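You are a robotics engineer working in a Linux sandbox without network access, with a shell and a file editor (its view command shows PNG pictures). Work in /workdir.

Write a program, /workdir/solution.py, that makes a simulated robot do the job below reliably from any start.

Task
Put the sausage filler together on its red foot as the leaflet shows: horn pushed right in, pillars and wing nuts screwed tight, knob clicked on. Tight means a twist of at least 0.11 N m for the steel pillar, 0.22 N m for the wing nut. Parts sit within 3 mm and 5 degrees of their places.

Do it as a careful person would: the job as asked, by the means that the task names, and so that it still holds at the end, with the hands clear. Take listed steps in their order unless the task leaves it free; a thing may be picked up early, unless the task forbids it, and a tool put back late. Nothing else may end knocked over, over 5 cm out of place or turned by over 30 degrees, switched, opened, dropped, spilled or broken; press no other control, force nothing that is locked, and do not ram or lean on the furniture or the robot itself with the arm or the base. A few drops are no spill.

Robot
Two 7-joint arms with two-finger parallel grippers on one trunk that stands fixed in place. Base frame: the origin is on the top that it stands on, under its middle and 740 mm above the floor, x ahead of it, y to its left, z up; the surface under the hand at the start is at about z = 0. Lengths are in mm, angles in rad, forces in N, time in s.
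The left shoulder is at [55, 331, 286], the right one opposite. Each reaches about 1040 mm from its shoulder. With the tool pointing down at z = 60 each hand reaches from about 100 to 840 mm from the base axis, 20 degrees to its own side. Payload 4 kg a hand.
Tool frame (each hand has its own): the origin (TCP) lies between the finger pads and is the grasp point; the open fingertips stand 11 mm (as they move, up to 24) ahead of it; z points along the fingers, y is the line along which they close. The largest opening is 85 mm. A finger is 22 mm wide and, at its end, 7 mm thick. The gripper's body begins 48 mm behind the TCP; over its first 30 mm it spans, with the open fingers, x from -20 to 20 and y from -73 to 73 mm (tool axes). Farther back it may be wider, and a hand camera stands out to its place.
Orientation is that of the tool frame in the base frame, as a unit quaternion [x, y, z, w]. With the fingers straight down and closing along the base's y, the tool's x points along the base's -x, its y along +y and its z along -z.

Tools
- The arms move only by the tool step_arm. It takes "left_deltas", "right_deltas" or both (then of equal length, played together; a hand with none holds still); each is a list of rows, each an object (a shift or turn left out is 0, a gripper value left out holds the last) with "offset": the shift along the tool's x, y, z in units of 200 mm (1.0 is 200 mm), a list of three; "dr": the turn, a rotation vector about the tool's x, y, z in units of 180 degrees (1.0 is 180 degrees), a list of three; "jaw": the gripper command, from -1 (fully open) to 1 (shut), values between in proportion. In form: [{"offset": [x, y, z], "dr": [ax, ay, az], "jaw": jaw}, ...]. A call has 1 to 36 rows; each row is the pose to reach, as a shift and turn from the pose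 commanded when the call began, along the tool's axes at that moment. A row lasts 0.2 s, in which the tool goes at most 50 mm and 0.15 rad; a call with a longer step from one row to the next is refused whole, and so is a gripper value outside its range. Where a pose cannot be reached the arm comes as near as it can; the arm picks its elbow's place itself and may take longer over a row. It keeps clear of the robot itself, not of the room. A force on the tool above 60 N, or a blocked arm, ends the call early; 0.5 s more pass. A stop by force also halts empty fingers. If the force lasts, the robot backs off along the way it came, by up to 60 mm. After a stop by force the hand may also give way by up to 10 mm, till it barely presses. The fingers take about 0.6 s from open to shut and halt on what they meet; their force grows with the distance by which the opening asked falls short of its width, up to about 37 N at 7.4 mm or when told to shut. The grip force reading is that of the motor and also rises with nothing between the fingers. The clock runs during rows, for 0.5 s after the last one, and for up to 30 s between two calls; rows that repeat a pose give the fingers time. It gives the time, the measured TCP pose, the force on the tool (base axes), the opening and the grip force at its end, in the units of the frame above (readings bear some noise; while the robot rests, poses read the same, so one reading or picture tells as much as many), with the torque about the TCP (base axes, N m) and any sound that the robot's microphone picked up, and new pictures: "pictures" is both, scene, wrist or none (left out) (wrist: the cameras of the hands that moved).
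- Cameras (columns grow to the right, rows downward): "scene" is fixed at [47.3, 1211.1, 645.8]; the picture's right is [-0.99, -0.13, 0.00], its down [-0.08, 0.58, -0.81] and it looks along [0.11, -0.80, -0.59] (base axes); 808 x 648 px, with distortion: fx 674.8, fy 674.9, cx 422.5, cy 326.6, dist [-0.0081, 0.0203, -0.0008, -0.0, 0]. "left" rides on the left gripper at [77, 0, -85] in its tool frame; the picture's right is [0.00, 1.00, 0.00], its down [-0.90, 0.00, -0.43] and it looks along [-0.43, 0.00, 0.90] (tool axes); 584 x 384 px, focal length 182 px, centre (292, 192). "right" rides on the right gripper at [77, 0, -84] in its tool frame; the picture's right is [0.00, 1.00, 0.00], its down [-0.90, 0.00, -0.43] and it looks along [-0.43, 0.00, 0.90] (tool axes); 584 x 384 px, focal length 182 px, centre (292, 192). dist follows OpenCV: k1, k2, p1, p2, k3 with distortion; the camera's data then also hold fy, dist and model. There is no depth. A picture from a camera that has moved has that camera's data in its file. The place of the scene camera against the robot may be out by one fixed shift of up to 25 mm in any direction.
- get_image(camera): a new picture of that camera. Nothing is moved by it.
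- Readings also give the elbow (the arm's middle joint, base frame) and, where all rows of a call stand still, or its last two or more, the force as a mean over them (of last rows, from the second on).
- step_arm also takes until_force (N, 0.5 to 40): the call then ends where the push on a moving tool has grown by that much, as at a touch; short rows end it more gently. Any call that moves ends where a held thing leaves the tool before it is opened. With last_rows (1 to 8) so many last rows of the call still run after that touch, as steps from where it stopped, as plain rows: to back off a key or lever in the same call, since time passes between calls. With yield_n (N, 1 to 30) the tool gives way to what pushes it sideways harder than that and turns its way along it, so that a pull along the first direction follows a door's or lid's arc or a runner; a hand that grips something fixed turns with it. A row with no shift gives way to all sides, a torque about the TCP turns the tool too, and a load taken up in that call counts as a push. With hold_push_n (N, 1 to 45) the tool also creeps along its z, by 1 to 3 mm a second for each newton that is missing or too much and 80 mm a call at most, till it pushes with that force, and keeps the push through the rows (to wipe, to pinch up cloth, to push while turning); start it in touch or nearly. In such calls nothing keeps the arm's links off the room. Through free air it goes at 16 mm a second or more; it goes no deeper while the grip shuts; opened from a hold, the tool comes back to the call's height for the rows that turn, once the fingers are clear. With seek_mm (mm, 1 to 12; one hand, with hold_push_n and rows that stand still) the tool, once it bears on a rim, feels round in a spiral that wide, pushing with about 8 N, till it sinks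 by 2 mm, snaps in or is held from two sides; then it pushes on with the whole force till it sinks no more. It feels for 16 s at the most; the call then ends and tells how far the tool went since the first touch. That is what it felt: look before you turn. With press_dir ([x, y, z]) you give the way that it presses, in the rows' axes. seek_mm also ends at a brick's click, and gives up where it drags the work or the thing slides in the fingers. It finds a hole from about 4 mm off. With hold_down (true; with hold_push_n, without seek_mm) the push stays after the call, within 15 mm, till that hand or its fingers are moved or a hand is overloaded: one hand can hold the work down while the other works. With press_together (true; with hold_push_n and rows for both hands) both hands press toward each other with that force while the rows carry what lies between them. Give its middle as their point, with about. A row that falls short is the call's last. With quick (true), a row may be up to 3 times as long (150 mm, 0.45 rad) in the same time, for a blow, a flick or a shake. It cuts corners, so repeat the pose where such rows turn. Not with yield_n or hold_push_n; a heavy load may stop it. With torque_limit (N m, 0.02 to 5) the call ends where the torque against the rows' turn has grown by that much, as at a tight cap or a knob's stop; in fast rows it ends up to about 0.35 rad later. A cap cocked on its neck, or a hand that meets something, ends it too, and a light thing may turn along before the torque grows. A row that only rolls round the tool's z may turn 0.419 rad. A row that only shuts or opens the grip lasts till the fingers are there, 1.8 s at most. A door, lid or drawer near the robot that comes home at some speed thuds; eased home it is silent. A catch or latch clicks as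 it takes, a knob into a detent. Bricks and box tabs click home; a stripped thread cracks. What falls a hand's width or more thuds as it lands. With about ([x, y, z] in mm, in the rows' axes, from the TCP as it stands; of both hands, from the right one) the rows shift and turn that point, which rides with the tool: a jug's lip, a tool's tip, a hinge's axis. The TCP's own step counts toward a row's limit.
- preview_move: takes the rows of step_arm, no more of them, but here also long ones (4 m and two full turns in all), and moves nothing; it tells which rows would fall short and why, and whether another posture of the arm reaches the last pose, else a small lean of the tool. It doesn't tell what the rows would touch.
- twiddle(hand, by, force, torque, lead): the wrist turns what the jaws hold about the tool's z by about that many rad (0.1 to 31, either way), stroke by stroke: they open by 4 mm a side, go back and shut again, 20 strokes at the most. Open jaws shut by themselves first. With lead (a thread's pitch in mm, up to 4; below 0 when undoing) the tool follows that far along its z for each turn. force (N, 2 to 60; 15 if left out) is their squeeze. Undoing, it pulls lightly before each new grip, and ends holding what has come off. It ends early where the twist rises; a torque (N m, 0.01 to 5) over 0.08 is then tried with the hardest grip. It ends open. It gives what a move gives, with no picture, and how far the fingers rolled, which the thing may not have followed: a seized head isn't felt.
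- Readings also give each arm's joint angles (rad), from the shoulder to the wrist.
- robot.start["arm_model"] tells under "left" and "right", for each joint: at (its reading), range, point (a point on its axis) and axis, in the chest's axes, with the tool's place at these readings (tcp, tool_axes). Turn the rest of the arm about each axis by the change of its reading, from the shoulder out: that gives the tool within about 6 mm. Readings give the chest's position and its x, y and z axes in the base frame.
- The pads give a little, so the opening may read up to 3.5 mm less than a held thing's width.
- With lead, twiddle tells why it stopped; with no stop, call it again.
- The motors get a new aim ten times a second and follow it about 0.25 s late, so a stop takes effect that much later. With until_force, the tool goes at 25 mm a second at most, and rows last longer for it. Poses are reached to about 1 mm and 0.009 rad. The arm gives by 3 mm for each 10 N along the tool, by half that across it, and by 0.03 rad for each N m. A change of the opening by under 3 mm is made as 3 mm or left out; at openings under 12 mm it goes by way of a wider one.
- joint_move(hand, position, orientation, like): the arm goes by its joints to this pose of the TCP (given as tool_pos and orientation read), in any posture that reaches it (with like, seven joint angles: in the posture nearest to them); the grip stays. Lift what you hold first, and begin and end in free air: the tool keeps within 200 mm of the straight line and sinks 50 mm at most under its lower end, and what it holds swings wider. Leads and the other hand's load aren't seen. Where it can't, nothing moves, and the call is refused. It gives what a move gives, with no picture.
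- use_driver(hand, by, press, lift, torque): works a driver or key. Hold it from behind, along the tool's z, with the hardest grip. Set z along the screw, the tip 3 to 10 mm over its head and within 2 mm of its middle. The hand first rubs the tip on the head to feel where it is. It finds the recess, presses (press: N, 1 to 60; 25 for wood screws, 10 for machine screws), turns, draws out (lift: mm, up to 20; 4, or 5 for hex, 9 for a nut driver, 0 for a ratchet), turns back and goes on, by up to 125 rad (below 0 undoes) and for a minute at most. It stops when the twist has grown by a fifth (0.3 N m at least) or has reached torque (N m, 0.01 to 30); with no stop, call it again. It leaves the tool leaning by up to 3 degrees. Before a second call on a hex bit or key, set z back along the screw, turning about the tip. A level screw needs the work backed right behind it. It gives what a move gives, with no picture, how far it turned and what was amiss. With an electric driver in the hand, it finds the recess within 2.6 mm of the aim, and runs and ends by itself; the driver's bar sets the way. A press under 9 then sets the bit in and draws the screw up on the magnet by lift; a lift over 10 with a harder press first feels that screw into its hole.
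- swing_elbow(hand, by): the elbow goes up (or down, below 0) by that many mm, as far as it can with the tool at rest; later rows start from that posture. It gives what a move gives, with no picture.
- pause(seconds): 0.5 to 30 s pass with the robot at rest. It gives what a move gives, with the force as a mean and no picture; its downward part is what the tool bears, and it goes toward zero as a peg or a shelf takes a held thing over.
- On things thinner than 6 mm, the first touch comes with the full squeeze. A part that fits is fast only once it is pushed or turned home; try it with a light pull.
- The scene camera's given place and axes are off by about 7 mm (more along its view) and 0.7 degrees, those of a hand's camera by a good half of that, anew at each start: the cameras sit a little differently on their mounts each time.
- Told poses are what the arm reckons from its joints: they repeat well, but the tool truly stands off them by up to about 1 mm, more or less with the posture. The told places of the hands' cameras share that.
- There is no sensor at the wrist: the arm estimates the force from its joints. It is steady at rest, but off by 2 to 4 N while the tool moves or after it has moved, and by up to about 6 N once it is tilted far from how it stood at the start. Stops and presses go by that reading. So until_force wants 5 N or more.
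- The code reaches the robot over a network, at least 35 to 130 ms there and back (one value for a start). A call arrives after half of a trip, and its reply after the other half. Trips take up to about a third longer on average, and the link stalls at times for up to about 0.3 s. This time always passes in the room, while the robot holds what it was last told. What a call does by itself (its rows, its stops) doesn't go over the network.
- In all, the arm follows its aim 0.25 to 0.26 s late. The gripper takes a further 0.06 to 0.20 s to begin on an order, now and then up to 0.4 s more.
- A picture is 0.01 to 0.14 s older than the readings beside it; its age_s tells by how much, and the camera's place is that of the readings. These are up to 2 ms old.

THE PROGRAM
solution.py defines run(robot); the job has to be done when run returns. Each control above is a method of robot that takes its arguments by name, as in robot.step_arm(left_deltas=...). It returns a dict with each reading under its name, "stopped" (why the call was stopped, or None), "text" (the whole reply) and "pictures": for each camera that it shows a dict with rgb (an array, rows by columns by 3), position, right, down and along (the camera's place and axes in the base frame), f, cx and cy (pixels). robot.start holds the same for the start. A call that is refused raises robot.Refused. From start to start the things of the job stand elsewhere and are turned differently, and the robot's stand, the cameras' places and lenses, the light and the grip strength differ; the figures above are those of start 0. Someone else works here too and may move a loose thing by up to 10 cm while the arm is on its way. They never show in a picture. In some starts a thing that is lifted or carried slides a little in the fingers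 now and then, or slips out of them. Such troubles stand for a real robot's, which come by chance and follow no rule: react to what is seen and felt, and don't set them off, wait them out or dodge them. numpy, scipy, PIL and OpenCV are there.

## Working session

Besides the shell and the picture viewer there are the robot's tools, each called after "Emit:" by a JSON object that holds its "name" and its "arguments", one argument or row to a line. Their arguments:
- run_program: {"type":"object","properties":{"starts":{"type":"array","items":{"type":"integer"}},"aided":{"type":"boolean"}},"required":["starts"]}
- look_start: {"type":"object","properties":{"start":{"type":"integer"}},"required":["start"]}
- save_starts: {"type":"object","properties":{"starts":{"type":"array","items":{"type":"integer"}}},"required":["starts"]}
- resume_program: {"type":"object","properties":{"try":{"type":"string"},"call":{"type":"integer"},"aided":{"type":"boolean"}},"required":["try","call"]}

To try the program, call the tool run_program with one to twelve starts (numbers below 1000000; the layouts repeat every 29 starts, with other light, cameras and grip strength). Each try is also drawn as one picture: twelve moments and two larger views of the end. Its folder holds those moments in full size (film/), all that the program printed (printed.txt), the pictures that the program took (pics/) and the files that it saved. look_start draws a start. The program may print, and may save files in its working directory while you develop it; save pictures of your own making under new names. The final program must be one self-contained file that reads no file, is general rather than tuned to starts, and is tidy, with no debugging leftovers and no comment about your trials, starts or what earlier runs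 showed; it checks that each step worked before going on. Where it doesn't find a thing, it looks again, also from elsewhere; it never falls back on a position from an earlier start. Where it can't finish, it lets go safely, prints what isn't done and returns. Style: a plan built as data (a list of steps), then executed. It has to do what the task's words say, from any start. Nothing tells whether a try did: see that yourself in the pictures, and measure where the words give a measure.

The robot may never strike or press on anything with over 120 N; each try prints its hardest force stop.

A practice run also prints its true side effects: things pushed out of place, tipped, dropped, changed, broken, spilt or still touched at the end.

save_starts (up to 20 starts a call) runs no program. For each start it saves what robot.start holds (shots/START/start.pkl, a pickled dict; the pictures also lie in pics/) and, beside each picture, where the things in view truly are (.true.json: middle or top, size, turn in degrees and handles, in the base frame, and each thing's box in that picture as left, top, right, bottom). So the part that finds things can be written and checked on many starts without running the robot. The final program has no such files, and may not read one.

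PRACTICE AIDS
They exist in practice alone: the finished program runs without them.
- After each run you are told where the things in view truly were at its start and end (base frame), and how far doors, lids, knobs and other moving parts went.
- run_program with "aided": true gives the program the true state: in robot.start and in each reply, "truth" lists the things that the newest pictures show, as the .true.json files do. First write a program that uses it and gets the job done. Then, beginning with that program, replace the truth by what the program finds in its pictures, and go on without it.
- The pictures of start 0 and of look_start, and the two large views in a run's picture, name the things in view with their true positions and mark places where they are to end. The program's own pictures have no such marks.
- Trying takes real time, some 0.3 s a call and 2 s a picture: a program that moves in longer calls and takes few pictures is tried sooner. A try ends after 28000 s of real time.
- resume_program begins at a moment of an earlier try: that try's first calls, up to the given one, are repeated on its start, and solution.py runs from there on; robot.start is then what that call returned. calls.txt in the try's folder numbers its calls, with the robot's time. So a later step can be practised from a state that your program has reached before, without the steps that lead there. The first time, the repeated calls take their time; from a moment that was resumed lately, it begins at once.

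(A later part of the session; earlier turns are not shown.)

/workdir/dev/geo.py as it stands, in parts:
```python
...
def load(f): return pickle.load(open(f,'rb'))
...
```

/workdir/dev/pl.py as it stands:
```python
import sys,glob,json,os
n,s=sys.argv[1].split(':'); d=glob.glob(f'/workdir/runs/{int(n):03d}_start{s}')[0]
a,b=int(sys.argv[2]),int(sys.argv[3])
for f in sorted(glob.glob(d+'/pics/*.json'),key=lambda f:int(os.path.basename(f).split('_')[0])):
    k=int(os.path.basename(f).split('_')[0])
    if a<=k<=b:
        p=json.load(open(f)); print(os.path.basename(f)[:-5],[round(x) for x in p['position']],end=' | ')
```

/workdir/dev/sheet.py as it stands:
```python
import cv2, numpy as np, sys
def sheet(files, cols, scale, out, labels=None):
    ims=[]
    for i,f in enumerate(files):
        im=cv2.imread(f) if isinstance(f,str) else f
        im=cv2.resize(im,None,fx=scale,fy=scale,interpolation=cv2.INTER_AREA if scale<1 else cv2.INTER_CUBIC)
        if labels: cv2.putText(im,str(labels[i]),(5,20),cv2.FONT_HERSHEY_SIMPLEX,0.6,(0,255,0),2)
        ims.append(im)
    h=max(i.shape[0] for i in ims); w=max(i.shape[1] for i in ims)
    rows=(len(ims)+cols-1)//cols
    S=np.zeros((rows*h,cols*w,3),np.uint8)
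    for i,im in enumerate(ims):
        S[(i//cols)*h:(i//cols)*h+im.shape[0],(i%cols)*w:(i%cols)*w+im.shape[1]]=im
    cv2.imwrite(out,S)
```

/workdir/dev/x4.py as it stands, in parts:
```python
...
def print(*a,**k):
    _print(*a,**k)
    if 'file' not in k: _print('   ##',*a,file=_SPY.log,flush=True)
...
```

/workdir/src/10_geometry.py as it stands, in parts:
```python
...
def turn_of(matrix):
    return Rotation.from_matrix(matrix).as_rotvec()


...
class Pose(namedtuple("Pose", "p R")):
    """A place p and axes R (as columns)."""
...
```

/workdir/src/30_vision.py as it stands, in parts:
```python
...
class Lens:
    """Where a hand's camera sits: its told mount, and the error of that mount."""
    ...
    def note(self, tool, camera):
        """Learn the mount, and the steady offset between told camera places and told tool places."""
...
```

```bash
cd /workdir && python3 dev/pl.py 73:321 150 272; echo; sed -n 175,275p runs/073_start321/calls.txt | tr '\n' ';'; echo; cat > dev/ps.py <<'E'
import sys,glob,cv2,numpy as np
n,s=sys.argv[1].split(':'); d=glob.glob(f'/workdir/runs/{int(n):03d}_start{s}')[0]
ims=[]
for k in sys.argv[2].split(','):
    f=glob.glob(f'{d}/pics/{int(k):03d}_[lr]*.png')[0]; im=cv2.imread(f)[40:330,130:450]
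    im=cv2.resize((255*(im/255.)**0.7).astype(np.uint8),None,fx=2,fy=2,interpolation=cv2.INTER_CUBIC); cv2.putText(im,k,(5,20),0,0.7,(0,255,0),2); ims.append(im)
while len(ims)%3: ims.append(0*ims[0])
cv2.imwrite('/workdir/dev/out/ps.png',np.vstack([np.hstack(ims[i:i+3]) for i in range(0,len(ims),3)]))
E
cat dev/spy.py dev/x4.py dev/x5.py
```

```text
152_left [125, -129, 146] | 160_left [159, -131, 161] | 165_left [185, -18, 273] | 169_left [185, -19, 252] | 180_left [364, -245, 252] | 199_left [235, -207, 254] | 204_left [141, -59, 273] | 208_left [138, -56, 254] | 218_left [365, -122, 251] | 233_left [236, -82, 256] | 237_left [222, -306, 274] | 241_left [222, -305, 158] | 265_left [235, -112, 294] | 267_left [287, -204, 294] | 269_left [384, -151, 294] | 271_left [336, -58, 294] | 
175 431.4 s step_arm;176 432.7 s step_arm;177 433.5 s step_arm;178 433.6 s get_image;179 436.2 s step_arm;180 436.9 s step_arm;181 437.9 s step_arm;182 440.2 s step_arm;183 441.0 s step_arm;184 446.1 s joint_move;185 447.2 s step_arm;186 448.4 s step_arm;187 449.1 s step_arm;188 449.2 s get_image;189 450.0 s step_arm;190 450.9 s step_arm;191 451.6 s step_arm;192 454.0 s step_arm;193 459.2 s step_arm;194 460.7 s step_arm;195 462.7 s step_arm;196 463.5 s step_arm;197 540.2 s twiddle;198 551.3 s twiddle;199 552.1 s step_arm;200 553.5 s step_arm;201 553.5 s get_image;202 556.6 s step_arm;203 559.5 s joint_move;204 561.3 s joint_move;205 561.4 s get_image;206 562.7 s step_arm;207 567.8 s step_arm;208 568.6 s step_arm;209 568.6 s get_image;210 571.0 s step_arm;211 571.8 s step_arm;212 572.7 s step_arm;213 574.7 s step_arm;214 575.9 s joint_move;215 578.7 s step_arm;216 579.8 s step_arm;217 581.6 s step_arm;218 583.1 s step_arm;219 584.9 s joint_move;220 586.1 s step_arm;221 589.9 s step_arm;222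 590.6 s step_arm;223 593.1 s step_arm;224 594.9 s step_arm;225 596.6 s step_arm;226 598.4 s step_arm;227 599.8 s step_arm;228 601.9 s step_arm;229 603.0 s step_arm;230 606.8 s joint_move;231 606.8 s get_image;232 612.0 s joint_move;233 612.0 s get_image;234 617.4 s joint_move;235 617.4 s get_image;236 622.5 s joint_move;237 622.5 s get_image;238 624.3 s step_arm;239 628.4 s joint_move;240 632.6 s joint_move;241 636.9 s joint_move;242 640.3 s joint_move;243 640.4 s get_image;244 642.1 s step_arm;245 642.1 s get_image;246 643.1 s step_arm;247 643.1 s get_image;248 644.1 s step_arm;249 644.2 s get_image;250 645.1 s step_arm;251 645.2 s get_image;252 647.0 s joint_move;253 647.0 s get_image;254 648.2 s step_arm;255 648.2 s get_image;256 649.2 s step_arm;257 649.2 s get_image;258 650.4 s step_arm;259 650.4 s get_image;260 651.4 s step_arm;261 651.4 s get_image;262 654.4 s joint_move;263 654.5 s get_image;264 655.4 s step_arm;265 655.5 s get_image;266 657.2 s step_arm;267 657.2 s get_image;268 658.3 s step_arm;269 658.4 s get_image;270 659.4 s step_arm;271 659.4 s get_image;272 661.5 s joint_move;273 661.6 s get_image;274 670.6 s joint_move;275 674.9 s joint_move;


# ---- dev only ----
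import pickle as _pk, time as _tm
class Spy:
    def __init__(s,robot):
        s._r=robot; s.start=robot.start; s.Refused=robot.Refused; s.n=0; s.truth=robot.start.get('truth'); s.log=open('spy.txt','w'); s.t0=_tm.time()
        _pk.dump(robot.start,open('start.pkl','wb'))
    def __getattr__(s,name):
        f=getattr(s._r,name)
        def g(**kw):
            s.n+=1
            try: r=f(**kw)
            except s.Refused as e:
                print(s.n,name,'REFUSED',e,{k:np.round(v,2).tolist() for k,v in kw.items() if k in ('position','like')},file=s.log,flush=True); raise
            if r.get('truth'): s.truth=r['truth']
            h=kw.get('hand') or kw.get('camera') or ('left' if 'left_deltas' in kw else 'right')
            std=('t:','left_','right_','chest','truth')
            extra=' | '.join(l for l in r['text'].split('\n') if not l.startswith(std) and 'joints allow' not in l)
            opts={k:(len(v) if k.endswith('deltas') else v) for k,v in kw.items()}
            rd=' '.join(f"{k}={r.get(h+'_'+kk)}" for k,kk in (('p','tool_pos'),('F','ft_force'),('T','wrist_torque'),('w','width'),('g','gripper_force'))) if h+'_tool_pos' in r else ''
            q=r.get(h+'_joint angles')
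            print(s.n,r.get('t'),name,opts,rd,'q='+','.join(f'{x:.2f}' for x in q) if q else '',extra,file=s.log,flush=True)
            if r.get('pictures'): _pk.dump(r,open(f'r{s.n:04d}.pkl','wb'))
            return r
        return g
def say(*a):
    print(*a); print('   #',*a,file=_SPY.log,flush=True)
np.set_printoptions(precision=2,suppress=True,linewidth=200)

NAME={'red foot':'foot','pillar block':'block','white filling horn':'horn','steel pillar':'pillar','orange seal ring':'ring','steel barrel':'barrel','white piston':'piston','red crossbar':'crossbar','wing nut':'nut','rubber buffer':'buffer','wooden push knob':'knob'}
def note(*a): print('   #',*a,file=_SPY.log,flush=True)
def vs_truth(name,pose):
    sh=KINDS[name].shape; m=pose.apply(sh.middle)
    T=[t for t in _SPY.truth or [] if NAME.get(t['name'])==name]
    if not T: return 'no truth'
    t=min(T,key=lambda t:length(m-t['centre']))
    return f"err {m-t['centre']} yaw {np.degrees(pose.yaw):.1f}/{t['yaw']} tilt {np.degrees(np.arccos(min(1,pose.R[2,2]))):.1f}/{t.get('tilt')} z0 {t.get('foot_top_z')}"
_fit=fit; _quiet=[0]
def fit(shape,pose,views,*a,**k):
    f=_fit(shape,pose,views,*a,**k)
    if not _quiet[0]:
        name=[n for n,kd in KINDS.items() if kd.shape is shape][0]
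        note('fit',name,f'n={len(views)} sup={f.support:.2f} moved',f.pose.apply(shape.middle)-pose.apply(shape.middle),vs_truth(name,f.pose))
    return f
def _wrap(cls,name,before=None,after=None):
    g=getattr(cls,name)
    def h(self,*a,**k):
        note('>',name,before(self,*a,**k) if before else '')
        r=g(self,*a,**k)
        if after: note('<',name,after(self,r,*a))
        return r
    setattr(cls,name,h)
_ex=Bench.examine; _S=[]
def _e(self,sg,*a):
    r=_ex(self,sg,*a); _S.append((r.part.kind.name,round(float(r.rating),2),round(float(sg.rating),2),*r.part.middle.round().astype(int).tolist())); return r
Bench.examine=_e
_search=Bench.search
def _s(self,ov,parts,**k):
    lost=[p for p in parts if p.lost]; _quiet[0]=1; _search(self,ov,parts,**k); _quiet[0]=0
    for n in {s[0] for s in _S}: note('sightings',n,sorted([s[1:] for s in _S if s[0]==n])[::-1][:4])
    _S.clear()
    for p in lost: note('search',p.kind.name,'LOST' if p.lost else (p.middle.round(),vs_truth(p.kind.name,p.pose)))
Bench.search=_s
_conf=Bench.confirm
def _c(self,part,views,*a):
    before=part.middle; _quiet[0]=1; s=_conf(self,part,views,*a); _quiet[0]=0
    note('confirm',part.kind.name,f'n={len(views)}',f'LOST {s:.2f}' if part.lost else f'sup={s:.2f} moved {part.middle-before}',vs_truth(part.kind.name,part.pose))
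    return s
Bench.confirm=_c
_wrap(Hands,'take',lambda s,m:f'{m.part.kind.name} {m.arm.side} tilt {np.degrees(m.grip.tilt):.0f} fits {m.fits} {m.start.p}->{m.end.p}')
for _n in ('carry_over','set_down','let_go','circle','see_cargo'): _wrap(Hands,_n)
for _n in ('insert','recover','look_round','shows_in_place'): _wrap(Job,_n)
_wrap(Job,'catch_thread',after=lambda s,r:r)
_feel=Arm.feel
def _f(self,goal,force,pace=2.0):
    r=_feel(self,goal,force,pace); c=_JOB.cargo
    note('feel',r,'short',self.pose.p-goal.p,(self.pose@c.held).p if c else ''); return r
Arm.feel=_f
_init=Job.__init__
def _i(self,*a):
    global _JOB
    _JOB=self; _init(self,*a)
Job.__init__=_i
def _state():
    b=_JOB.bench
    return dict(parts=[(p.pose and tuple(p.pose),p.lost,p.fitted) for p in b.parts],others=b.others.heights,first=[(p.kind.name,tuple(p.pose)) for p in b.first_places],area=b.kit_area.points,
        lens=[(a.lens.error,[(tuple(t),tuple(c)) for t,c in a.lens.sightings]) for a in _JOB.rig.arms],feet={a.side:tuple(p) for a,p in _JOB.feet.items()},arm=_JOB.arm.side)
_do=Job.do; _k=[0]
def _d(self,step):
    k=[i for i,s in enumerate(PLAN) if s is step][0]
    st=_state(); st['others']=st['others'].astype(np.float16); _pk.dump(st,open(f'state{k}.pkl','wb')); note('=========== STEP',k,step.kind,'at spy call',_SPY.n)
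    _do(self,step)
Job.do=_d
_print=print
def print(*a,**k):
    _print(*a,**k)
    if 'file' not in k: _print('   ##',*a,file=_SPY.log,flush=True)
_run=run
def _survey_files(d):
    import glob; return sorted(glob.glob(d+'/r0*.pkl'))[:32]
def run(robot):
    global _SPY
    _SPY=Spy(robot)
    if RESUME:
        d,k=RESUME; st=_pk.load(open(f'{d}/state{k}.pkl','rb')) if isinstance(d,str) else d
        _SPY.start.setdefault('arm_model',_pk.load(open(f'{d}/start.pkl','rb'))['arm_model'])
        def gb(job):
            b=job.bench
            for p,(pose,p.lost,p.fitted) in zip(b.parts,st['parts']): p.pose=pose and Pose(*pose)
            b.others=Room(st['others'].astype(np.float32)); b.kit_area=Delaunay(st['area'])
            for a,(e,s) in zip(job.rig.arms,st['lens']):
                a.lens.error=e
                for t,c in s: a.lens.note(Pose(*t),Pose(*c))
                if a.side in st['feet']: job.feet[a]=Pose(*st['feet'][a.side])
                if a.side==st['arm']: job.arm=a
            b.first_places=[Part(KINDS[n],Pose(*p)) for n,p in st['first']]
            for f in _survey_files(d):
                side,pic=list(_pk.load(open(f,'rb'))['pictures'].items())[0]; ln=job.rig.arms[side=='right'].lens
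                cam=Pose(np.array(pic['position'],float),Rotation.from_matrix(np.c_[pic['right'],pic['down'],pic['along']]).as_matrix())
                b.survey.append(View(pic,ln,cam.moved(-ln.offset)@ln.mount.inverse(),85))
            job.planner=Planner(b,list(job.feet),[(KINDS[s.kind].shape,b.foot.pose@s.seat.moved(j*s.entry*s.out)) for s in PLAN for j in (0,1)])
            do=job.do; job.do=lambda step: None if [i for i,s in enumerate(PLAN) if s is step][0]<k else do(step)
        Job.get_bearings=gb
    _run(_SPY)
RESUME=None

# ---- dev only: let go of parts in mid-air, to practise finding them again ----
_rng=np.random.default_rng(); _dropped=set(); _cur=[None]
_do5=Job.do
def _d5(self,step):
    _cur[0]=[i for i,s in enumerate(PLAN) if s is step][0]
    try: _do5(self,step)
    except Trouble as e:
        if not DROPS: raise
        print('FAILED',e); _nofit.append(1); self.withdraw()
Job.do=_d5
_nofit=[]
_cy=Job.carry_out
def _cy5(self,step):
    if _nofit and _cur[0] in _dropped:
        self.find(step.kind); m=self.planner.next_move(step)
        if m.fits: note('NOFIT ok',vs_truth(step.kind,m.part.pose)); m.part.fitted=True; return True
    return _cy(self,step)
Job.carry_out=_cy5
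if DROPS: PLAN[7:9]=[s._replace(secure=None) for s in PLAN[7:9]]
_co=Hands.carry_over
def _c5(self,pose):
    k=_cur[0]
    if k in DROPS and k not in _dropped:
        _dropped.add(k); arm=self.arm; u=_rng.random() if DROP_U is None else DROP_U
        first,second=Airway(arm,self.bulk(),arm.pose,pose@self.cargo.held.inverse()).lowest(self.bench,self.cargo.part)
        rows=lambda P:[r for a,b in pairwise([arm.pose,*P]) if not np.allclose(a.p,b.p) for r in line(a,b,35)] or [arm.pose]
        if u>0.85:
            _co(self,pose); R=[arm.pose]*2; j=1
        elif u<0.35:
            R=rows(first); j=_rng.integers(len(R))+1
        else:
            arm.follow(first); self.fly(second[0],OVER_TABLE); R=rows(second); j=_rng.integers(len(R))+1
        if j>30: arm.play(R[:j-30]); R=R[j-30:]; j=30
        poses,after=R[:j],(R[j:]+[R[-1]]*3)[:3]
        key=f'{arm.side}_deltas'; pinch=self.cargo.grip.pinch
        note('DROP',self.cargo.part.kind.name,(poses[-1]@self.cargo.held).p)
        self.rig.call('step_arm',**{key:arm.rows(poses)[key]+arm.rows(after,pinch.width+12)[key]})
        arm.grip(pinch.squeeze); raise Trouble('test drop')
    _co(self,pose)
Hands.carry_over=_c5
_lr=Job.look_round
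def _l5(self,point,*a):
    _lr(self,point,*a)
    for t in _SPY.truth or []:
        n=NAME.get(t['name'])
        if n and n==PLAN[_cur[0]].kind: note('truth',t)
Job.look_round=_l5
if UPTO is not None:
    _do6=Job.do
    Job.do=lambda self,step: _do6(self,step) if [i for i,s in enumerate(PLAN) if s is step][0]<=UPTO else None
if MAXC:
    _cy7=Job.carry_out; _n7=[0]
    def _c7(self,step):
        _n7[0]+=1
        if _n7[0]>MAXC: raise RuntimeError('test cap')
        return _cy7(self,step)
    Job.carry_out=_c7
```

```bash
cd /workdir && python3 dev/ps.py 73:321 237,241,265,267,269,271 && cp dev/out/ps.png dev/out/a.png && python3 dev/ps.py 73:318 694,699,709,711,713,715 && cp dev/out/ps.png dev/out/b.png
```

```text
(no output)
```

View /workdir/dev/out/a.png

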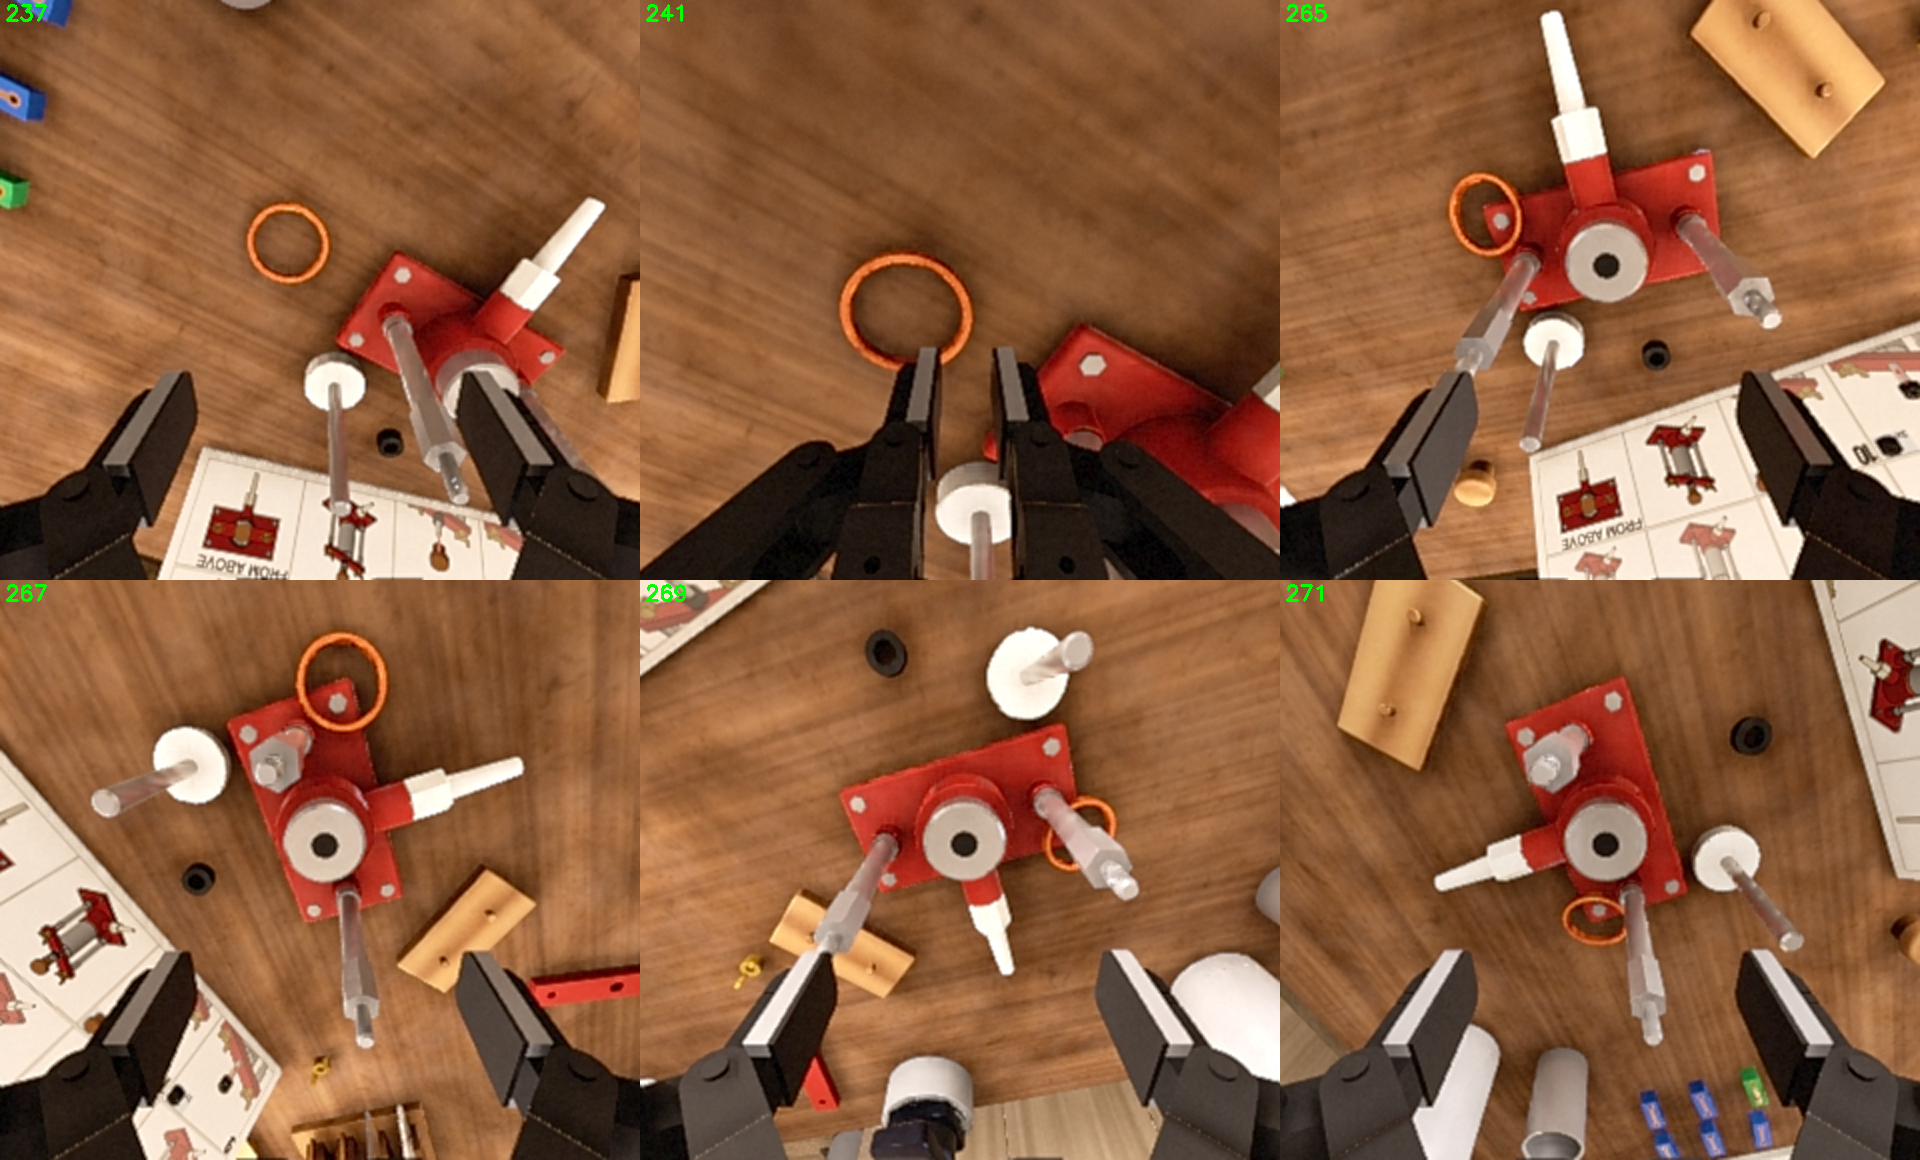

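View /workdir/dev/out/b.png

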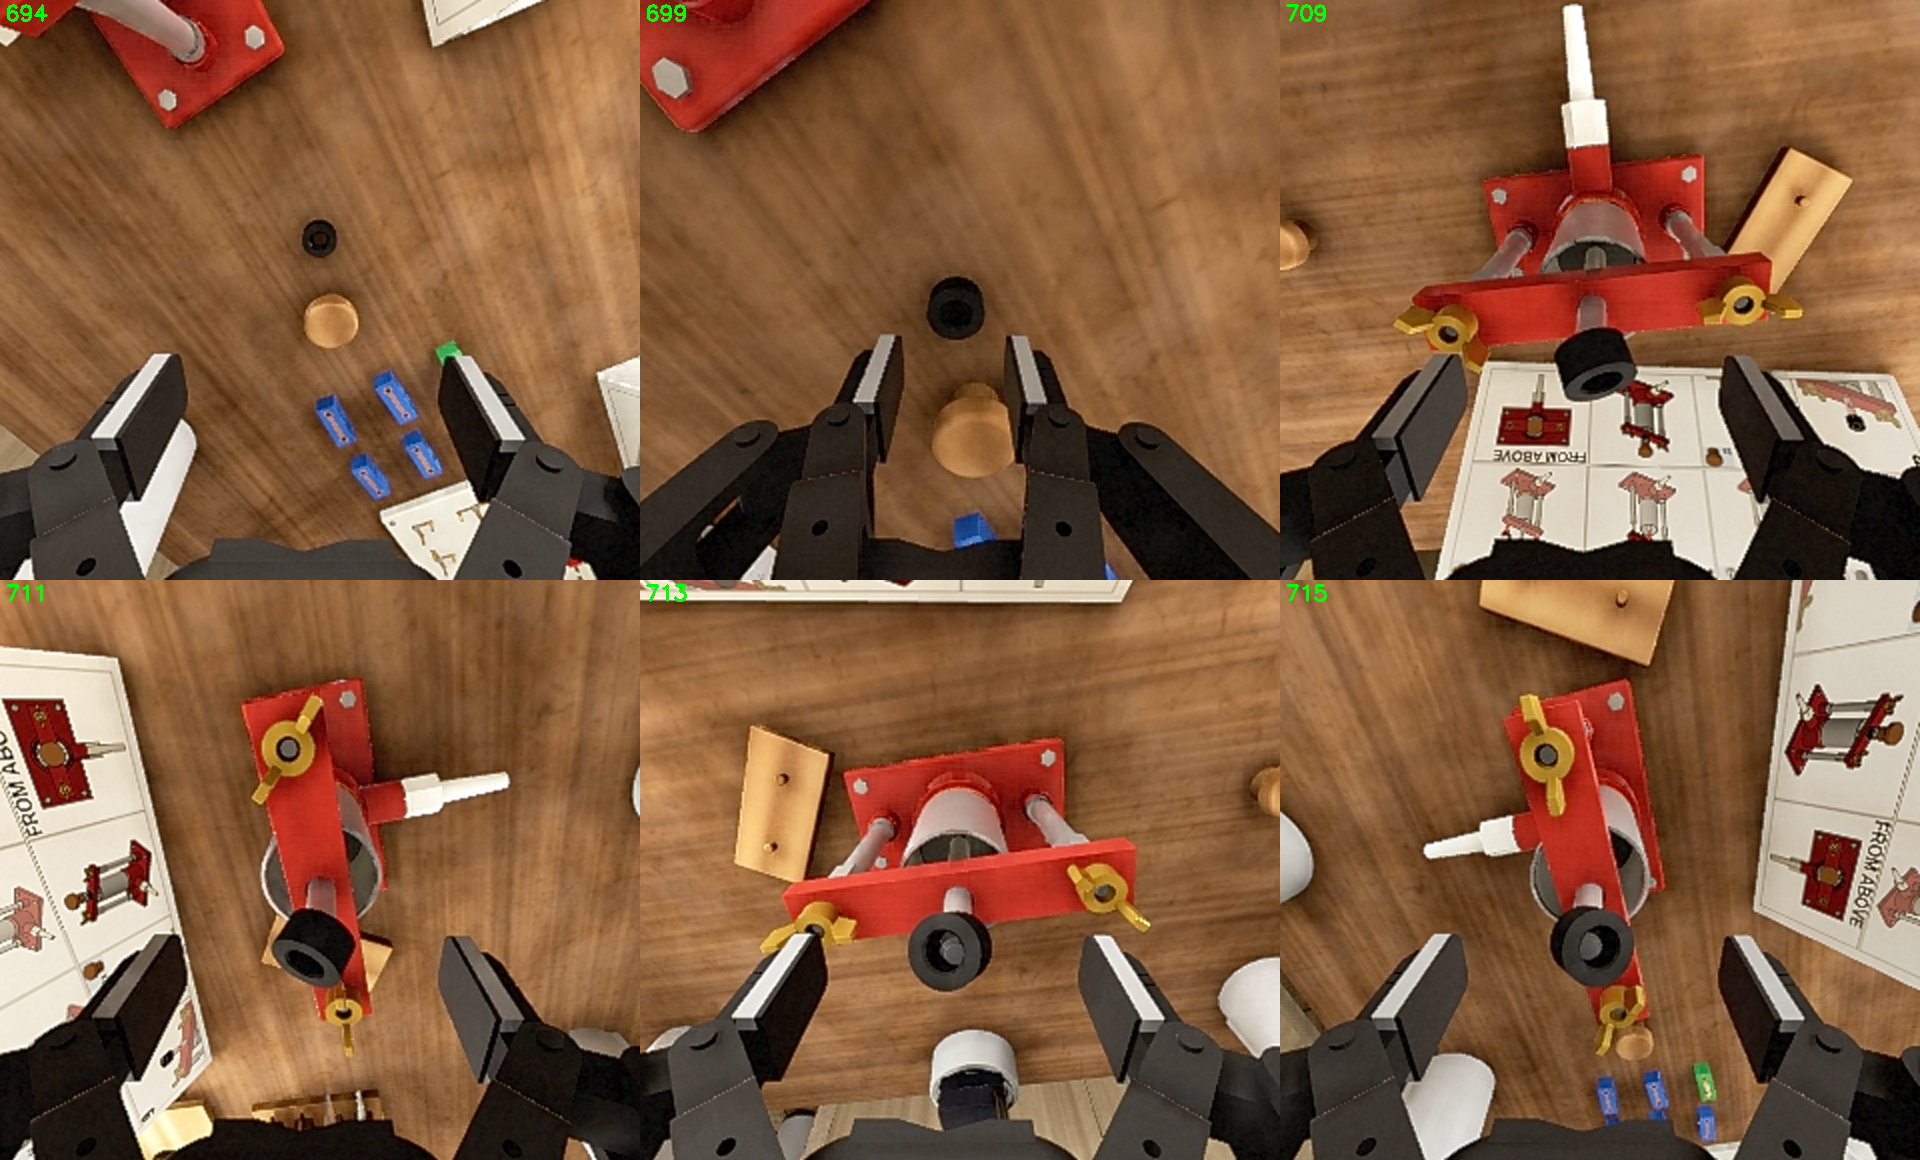

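```bash
cd /workdir && cat dev/st.py dev/rv.py; cat runs/073_start321/pics/265_left.json; ls -d runs/06* runs/07*; ls runs/069*/ | grep -v '^r0'
```

```text
from lib import *
import time
class _R:
    Refused=KeyError
def job_at(run,k):
    d=run_dir(run); r=_R(); r.start=pickle.load(open(d+'/start.pkl','rb')); job=Job(r,PLAN); b=job.bench; st=pickle.load(open(f'{d}/state{k}.pkl','rb'))
    for p,(pose,p.lost,p.fitted) in zip(b.parts,st['parts']): p.pose=pose and Pose(*pose)
    b.others=Room(st['others'].astype(np.float32)); b.kit_area=Delaunay(st['area'])
    for a in job.rig.arms:
        if a.side in st['feet']: job.feet[a]=Pose(*st['feet'][a.side])
    job.planner=Planner(b,list(job.feet),[(KINDS[s.kind].shape,b.foot.pose@s.seat.moved(j*s.entry*s.out)) for s in PLAN for j in (0,1)])
    return job
def mapimg(job,xs=(-50,620),half=450,z=1):
    R=job.bench.room(extra=job.bench.posts).heights; y=int(job.bench.foot.pose.p[1]); ys=(y-half,y+half)
    h=R[int((xs[0]+300)/2):int((xs[1]+300)/2),int((ys[0]+1300)/2):int((ys[1]+1300)/2)][::-1,::-1]
    im=cv2.applyColorMap(np.clip(h*1.2+20,0,255).astype(np.uint8),cv2.COLORMAP_JET); im[h<0]=40
    for x in range(0,750,100): cv2.putText(im,str(x),(0,int((xs[1]-x)/2)),0,0.35,(255,255,255))
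    for y in range(-900,1000,100): cv2.putText(im,str(y),(int((ys[1]-y)/2)-8,12),0,0.35,(255,255,255))
    return im
def why(job,part):
    pl=job.planner; room=job.bench.room(part,extra=job.bench.posts); rows=[]
    for arm,g in product(pl.arms,grips(part.kind,pl.play)):
        for pose in part.kind.alike(part.pose):
            t=pose@g.tool
            if is_feasible(t):
                pts=t.apply(reach_points(g))
                if pts[:,2].min()>1: rows.append((arm.side[0],part.kind.pinches.index(g.pinch),round(np.degrees(g.tilt)),round(arm.slack(t),2),round(room.overlap(pts,2)),round(pl.effort(arm,g,pose,room),1)))
    return rows
from lib import *
NAME={'pillar block':'block','white filling horn':'horn','steel pillar':'pillar','orange seal ring':'ring','steel barrel':'barrel','white piston':'piston','red crossbar':'crossbar','wing nut':'nut','rubber buffer':'buffer','wooden push knob':'knob'}
import re
def view_at(n,k):
    d=run_dir(n); r=reply(n,k); side,p=list(r['pictures'].items())[0]
    st=pickle.load(open(sorted(glob.glob(d+'/state*.pkl'))[-1],'rb')); e,s=st['lens'][side=='right']
    lens=Lens(); lens.error=e
    for t,c in s: lens.note(Pose(*t),Pose(*c))
    w=85
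    for l in open(d+'/spy.txt'):
        m=re.match(r'(\d+) .* w=([\d.]+)',l)
        if m and int(m.group(1))<k: w=float(m.group(2))
    cam=Pose(np.array(p['position'],float),Rotation.from_matrix(np.c_[p['right'],p['down'],p['along']]).as_matrix())
    return View(p,lens,cam.moved(-lens.offset)@lens.mount.inverse(),w),r.get('truth')
def true_pose(T,name,near=None):
    ts=[t for t in T if NAME.get(t['name'])==name]; t=ts[0] if near is None else min(ts,key=lambda t:length(np.subtract(t['centre'][:2],near)))
    yaw=np.radians(t['yaw']+90*(name in('horn','pillar'))); sh=KINDS[name].shape; p=upright(0,0,0,yaw)
    return p.moved(t['centre']-p.apply(sh.middle))
{"position": [235.1, -112.3, 294.2], "right": [0.2309, 0.973, -0.0024], "down": [0.8786, -0.2075, 0.4301], "along": [0.418, -0.1014, -0.9028], "f": 182.0, "cx": 292.0, "cy": 192.0, "age_s": 0.044}runs/060_start95
runs/061_start100
runs/061_start97
runs/061_start99
runs/062_start101
runs/062_start104
runs/062_start132
runs/063_start106
runs/063_start107
runs/063_start109
runs/064_start110
runs/064_start111
runs/064_start112
runs/065_start113
runs/065_start114
runs/065_start115
runs/066_start126
runs/066_start144
runs/066_start147
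runs/067_start141
runs/067_start150
runs/068_start150
runs/069_start150
runs/070_start300
runs/070_start303
runs/070_start306
runs/071_start300
runs/072_start309
runs/072_start312
runs/072_start315
runs/073_start318
runs/073_start321
runs/073_start324
calls.txt
film
film.png
pics
printed.txt
solution.py
spy.txt
start.pkl
state2.pkl
```

```bash
cd /workdir
cat > dev/t.py <<'E'
from lib import *
for r in ('066_start126','066_start144','065_start113','063_start107'):
    st=pickle.load(open(f'/workdir/runs/{r}/state1.pkl','rb'))
    for e,s in st['lens']:
        l=Lens()
        for t,c in s: l.note(Pose(*t),Pose(*c))
        print(r,l.mount.p,l.offset,turn_of(l.mount.R)*1000,e[:3],e[3:]*1000)
E
PYTHONPATH=dev python3 dev/t.py; python3 dev/pl.py 73:321 0 150; echo; python3 dev/pl.py 73:318 0 150
```

```text
000_left [384, 1, 462] | 000_scene [179, -779, 697] | 000_right [356, -445, 397] | 010_left [335, -107, 414] | 012_left [285, -46, 414] | 014_left [338, 14, 415] | 016_left [284, 73, 413] | 018_left [336, 134, 414] | 021_left [285, 193, 414] | 023_left [336, 254, 414] | 025_left [285, 312, 414] | 027_left [336, 373, 414] | 030_left [287, 433, 415] | 032_left [335, 493, 414] | 034_left [286, 550, 411] | 037_left [336, 602, 401] | 039_left [286, 655, 393] | 042_left [334, 709, 383] | 044_left [286, 764, 373] | 050_right [334, 106, 414] | 052_right [285, 46, 415] | 054_right [336, -14, 414] | 056_right [285, -74, 414] | 058_right [335, -133, 413] | 061_right [284, -194, 414] | 063_right [336, -254, 414] | 065_right [284, -314, 414] | 067_right [336, -374, 414] | 070_right [286, -433, 414] | 072_right [335, -493, 414] | 074_right [285, -549, 410] | 077_right [333, -602, 402] | 079_right [284, -656, 392] | 081_right [336, -709, 382] | 084_right [285, -764, 373] | 090_right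 [306, -206, 273] | 093_right [387, -140, 273] | 095_right [318, -53, 273] | 098_right [234, -117, 273] | 107_left [236, -113, 274] | 109_left [287, -204, 273] | 112_left [385, -151, 274] | 114_left [336, -58, 274] | 117_left [113, -151, 273] | 121_left [112, -151, 155] | 130_left [354, -110, 127] | 137_left [312, 14, 274] | 142_left [311, 15, 155] | 
000_left [464, -52, 369] | 000_scene [-18, -87, 1073] | 000_right [355, -478, 429] | 010_left [334, -107, 415] | 012_left [284, -46, 414] | 015_left [335, 13, 414] | 017_left [284, 73, 415] | 019_left [335, 133, 414] | 021_left [285, 193, 415] | 024_left [334, 252, 414] | 026_left [284, 313, 415] | 028_left [336, 374, 414] | 030_left [285, 433, 414] | 033_left [335, 493, 414] | 035_left [285, 549, 411] | 037_left [333, 602, 402] | 040_left [286, 654, 392] | 042_left [333, 709, 384] | 044_left [284, 765, 373] | 050_right [335, 108, 414] | 052_right [285, 46, 414] | 054_right [336, -13, 414] | 056_right [285, -72, 414] | 058_right [336, -133, 414] | 061_right [286, -193, 414] | 063_right [335, -253, 414] | 065_right [284, -312, 414] | 067_right [336, -372, 414] | 070_right [286, -434, 414] | 072_right [335, -493, 414] | 075_right [286, -548, 411] | 077_right [334, -601, 402] | 079_right [287, -654, 392] | 082_right [335, -709, 382] | 084_right [285, -764, 373] | 090_right [326, -110, 273] | 093_right [393, -28, 273] | 095_right [310, 44, 273] | 098_right [240, -34, 273] | 107_left [234, -20, 274] | 109_left [295, -105, 274] | 112_left [386, -43, 273] | 114_left [327, 44, 273] | 117_left [104, 16, 274] | 121_left [104, 17, 212] | 130_left [142, -201, 185] | 143_right [259, 218, 282] | 148_right [259, 217, 146] | Traceback (most recent call last):
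  File "/workdir/dev/t.py", line 1, in <module>
    from lib import *
  File "/workdir/dev/lib.py", line 2, in <module>
    exec(''.join(open(f).read()+'\n' for f in sorted(glob.glob('/workdir/src/*.py'))))
    ~~~~^^^^^^^^^^^^^^^^^^^^^^^^^^^^^^^^^^^^^^^^^^^^^^^^^^^^^^^^^^^^^^^^^^^^^^^^^^^^^^
  File "<string>", line 11, in <module>
ModuleNotFoundError: No module named 'cv2'
```

```bash
cd /workdir && python3 dev/t.py
```

```text
066_start126 [ 76.96   0.05 -83.97] [0.05 0.46 0.49] [-349.11 -348.82 1542.35] [-1.94  4.5   6.83] [ 2.84 -0.46  3.92]
066_start126 [ 76.73   0.52 -84.48] [ 0.05  0.01 -0.41] [-349.51 -349.79 1542.43] [0. 0. 0.] [0. 0. 0.]
066_start144 [ 76.91   0.01 -85.08] [-0.3  -0.31 -0.57] [-348.35 -348.69 1542.97] [ 1.85 -2.6  -4.35] [-4.44  4.07  7.02]
066_start144 [ 76.9    0.06 -85.11] [-0.05  0.46 -1.11] [-349.69 -350.4  1542.62] [-3.6   1.54  0.08] [10.93 -2.55 -1.49]
065_start113 [ 76.84  -0.03 -84.28] [0.58 0.02 0.13] [-349.07 -348.94 1542.43] [-1.34 -0.01 -4.45] [-0.92  1.33 -0.72]
065_start113 [ 76.86  -0.09 -84.19] [-0.09 -0.48 -0.13] [-349.15 -348.38 1542.5 ] [-5.28  1.82 -0.53] [ 4.14 -0.84  1.21]
063_start107 [ 76.88   0.01 -84.81] [ 0.67 -0.23 -0.46] [-348.57 -348.36 1543.15] [0.3  1.43 3.94] [ 6.94 -0.55 -3.14]
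063_start107 [ 76.89  -0.02 -84.54] [-0.44 -0.4  -0.77] [-349.34 -349.51 1543.2 ] [ 2.06  1.8  -0.93] [4.72 1.99 5.15]
```

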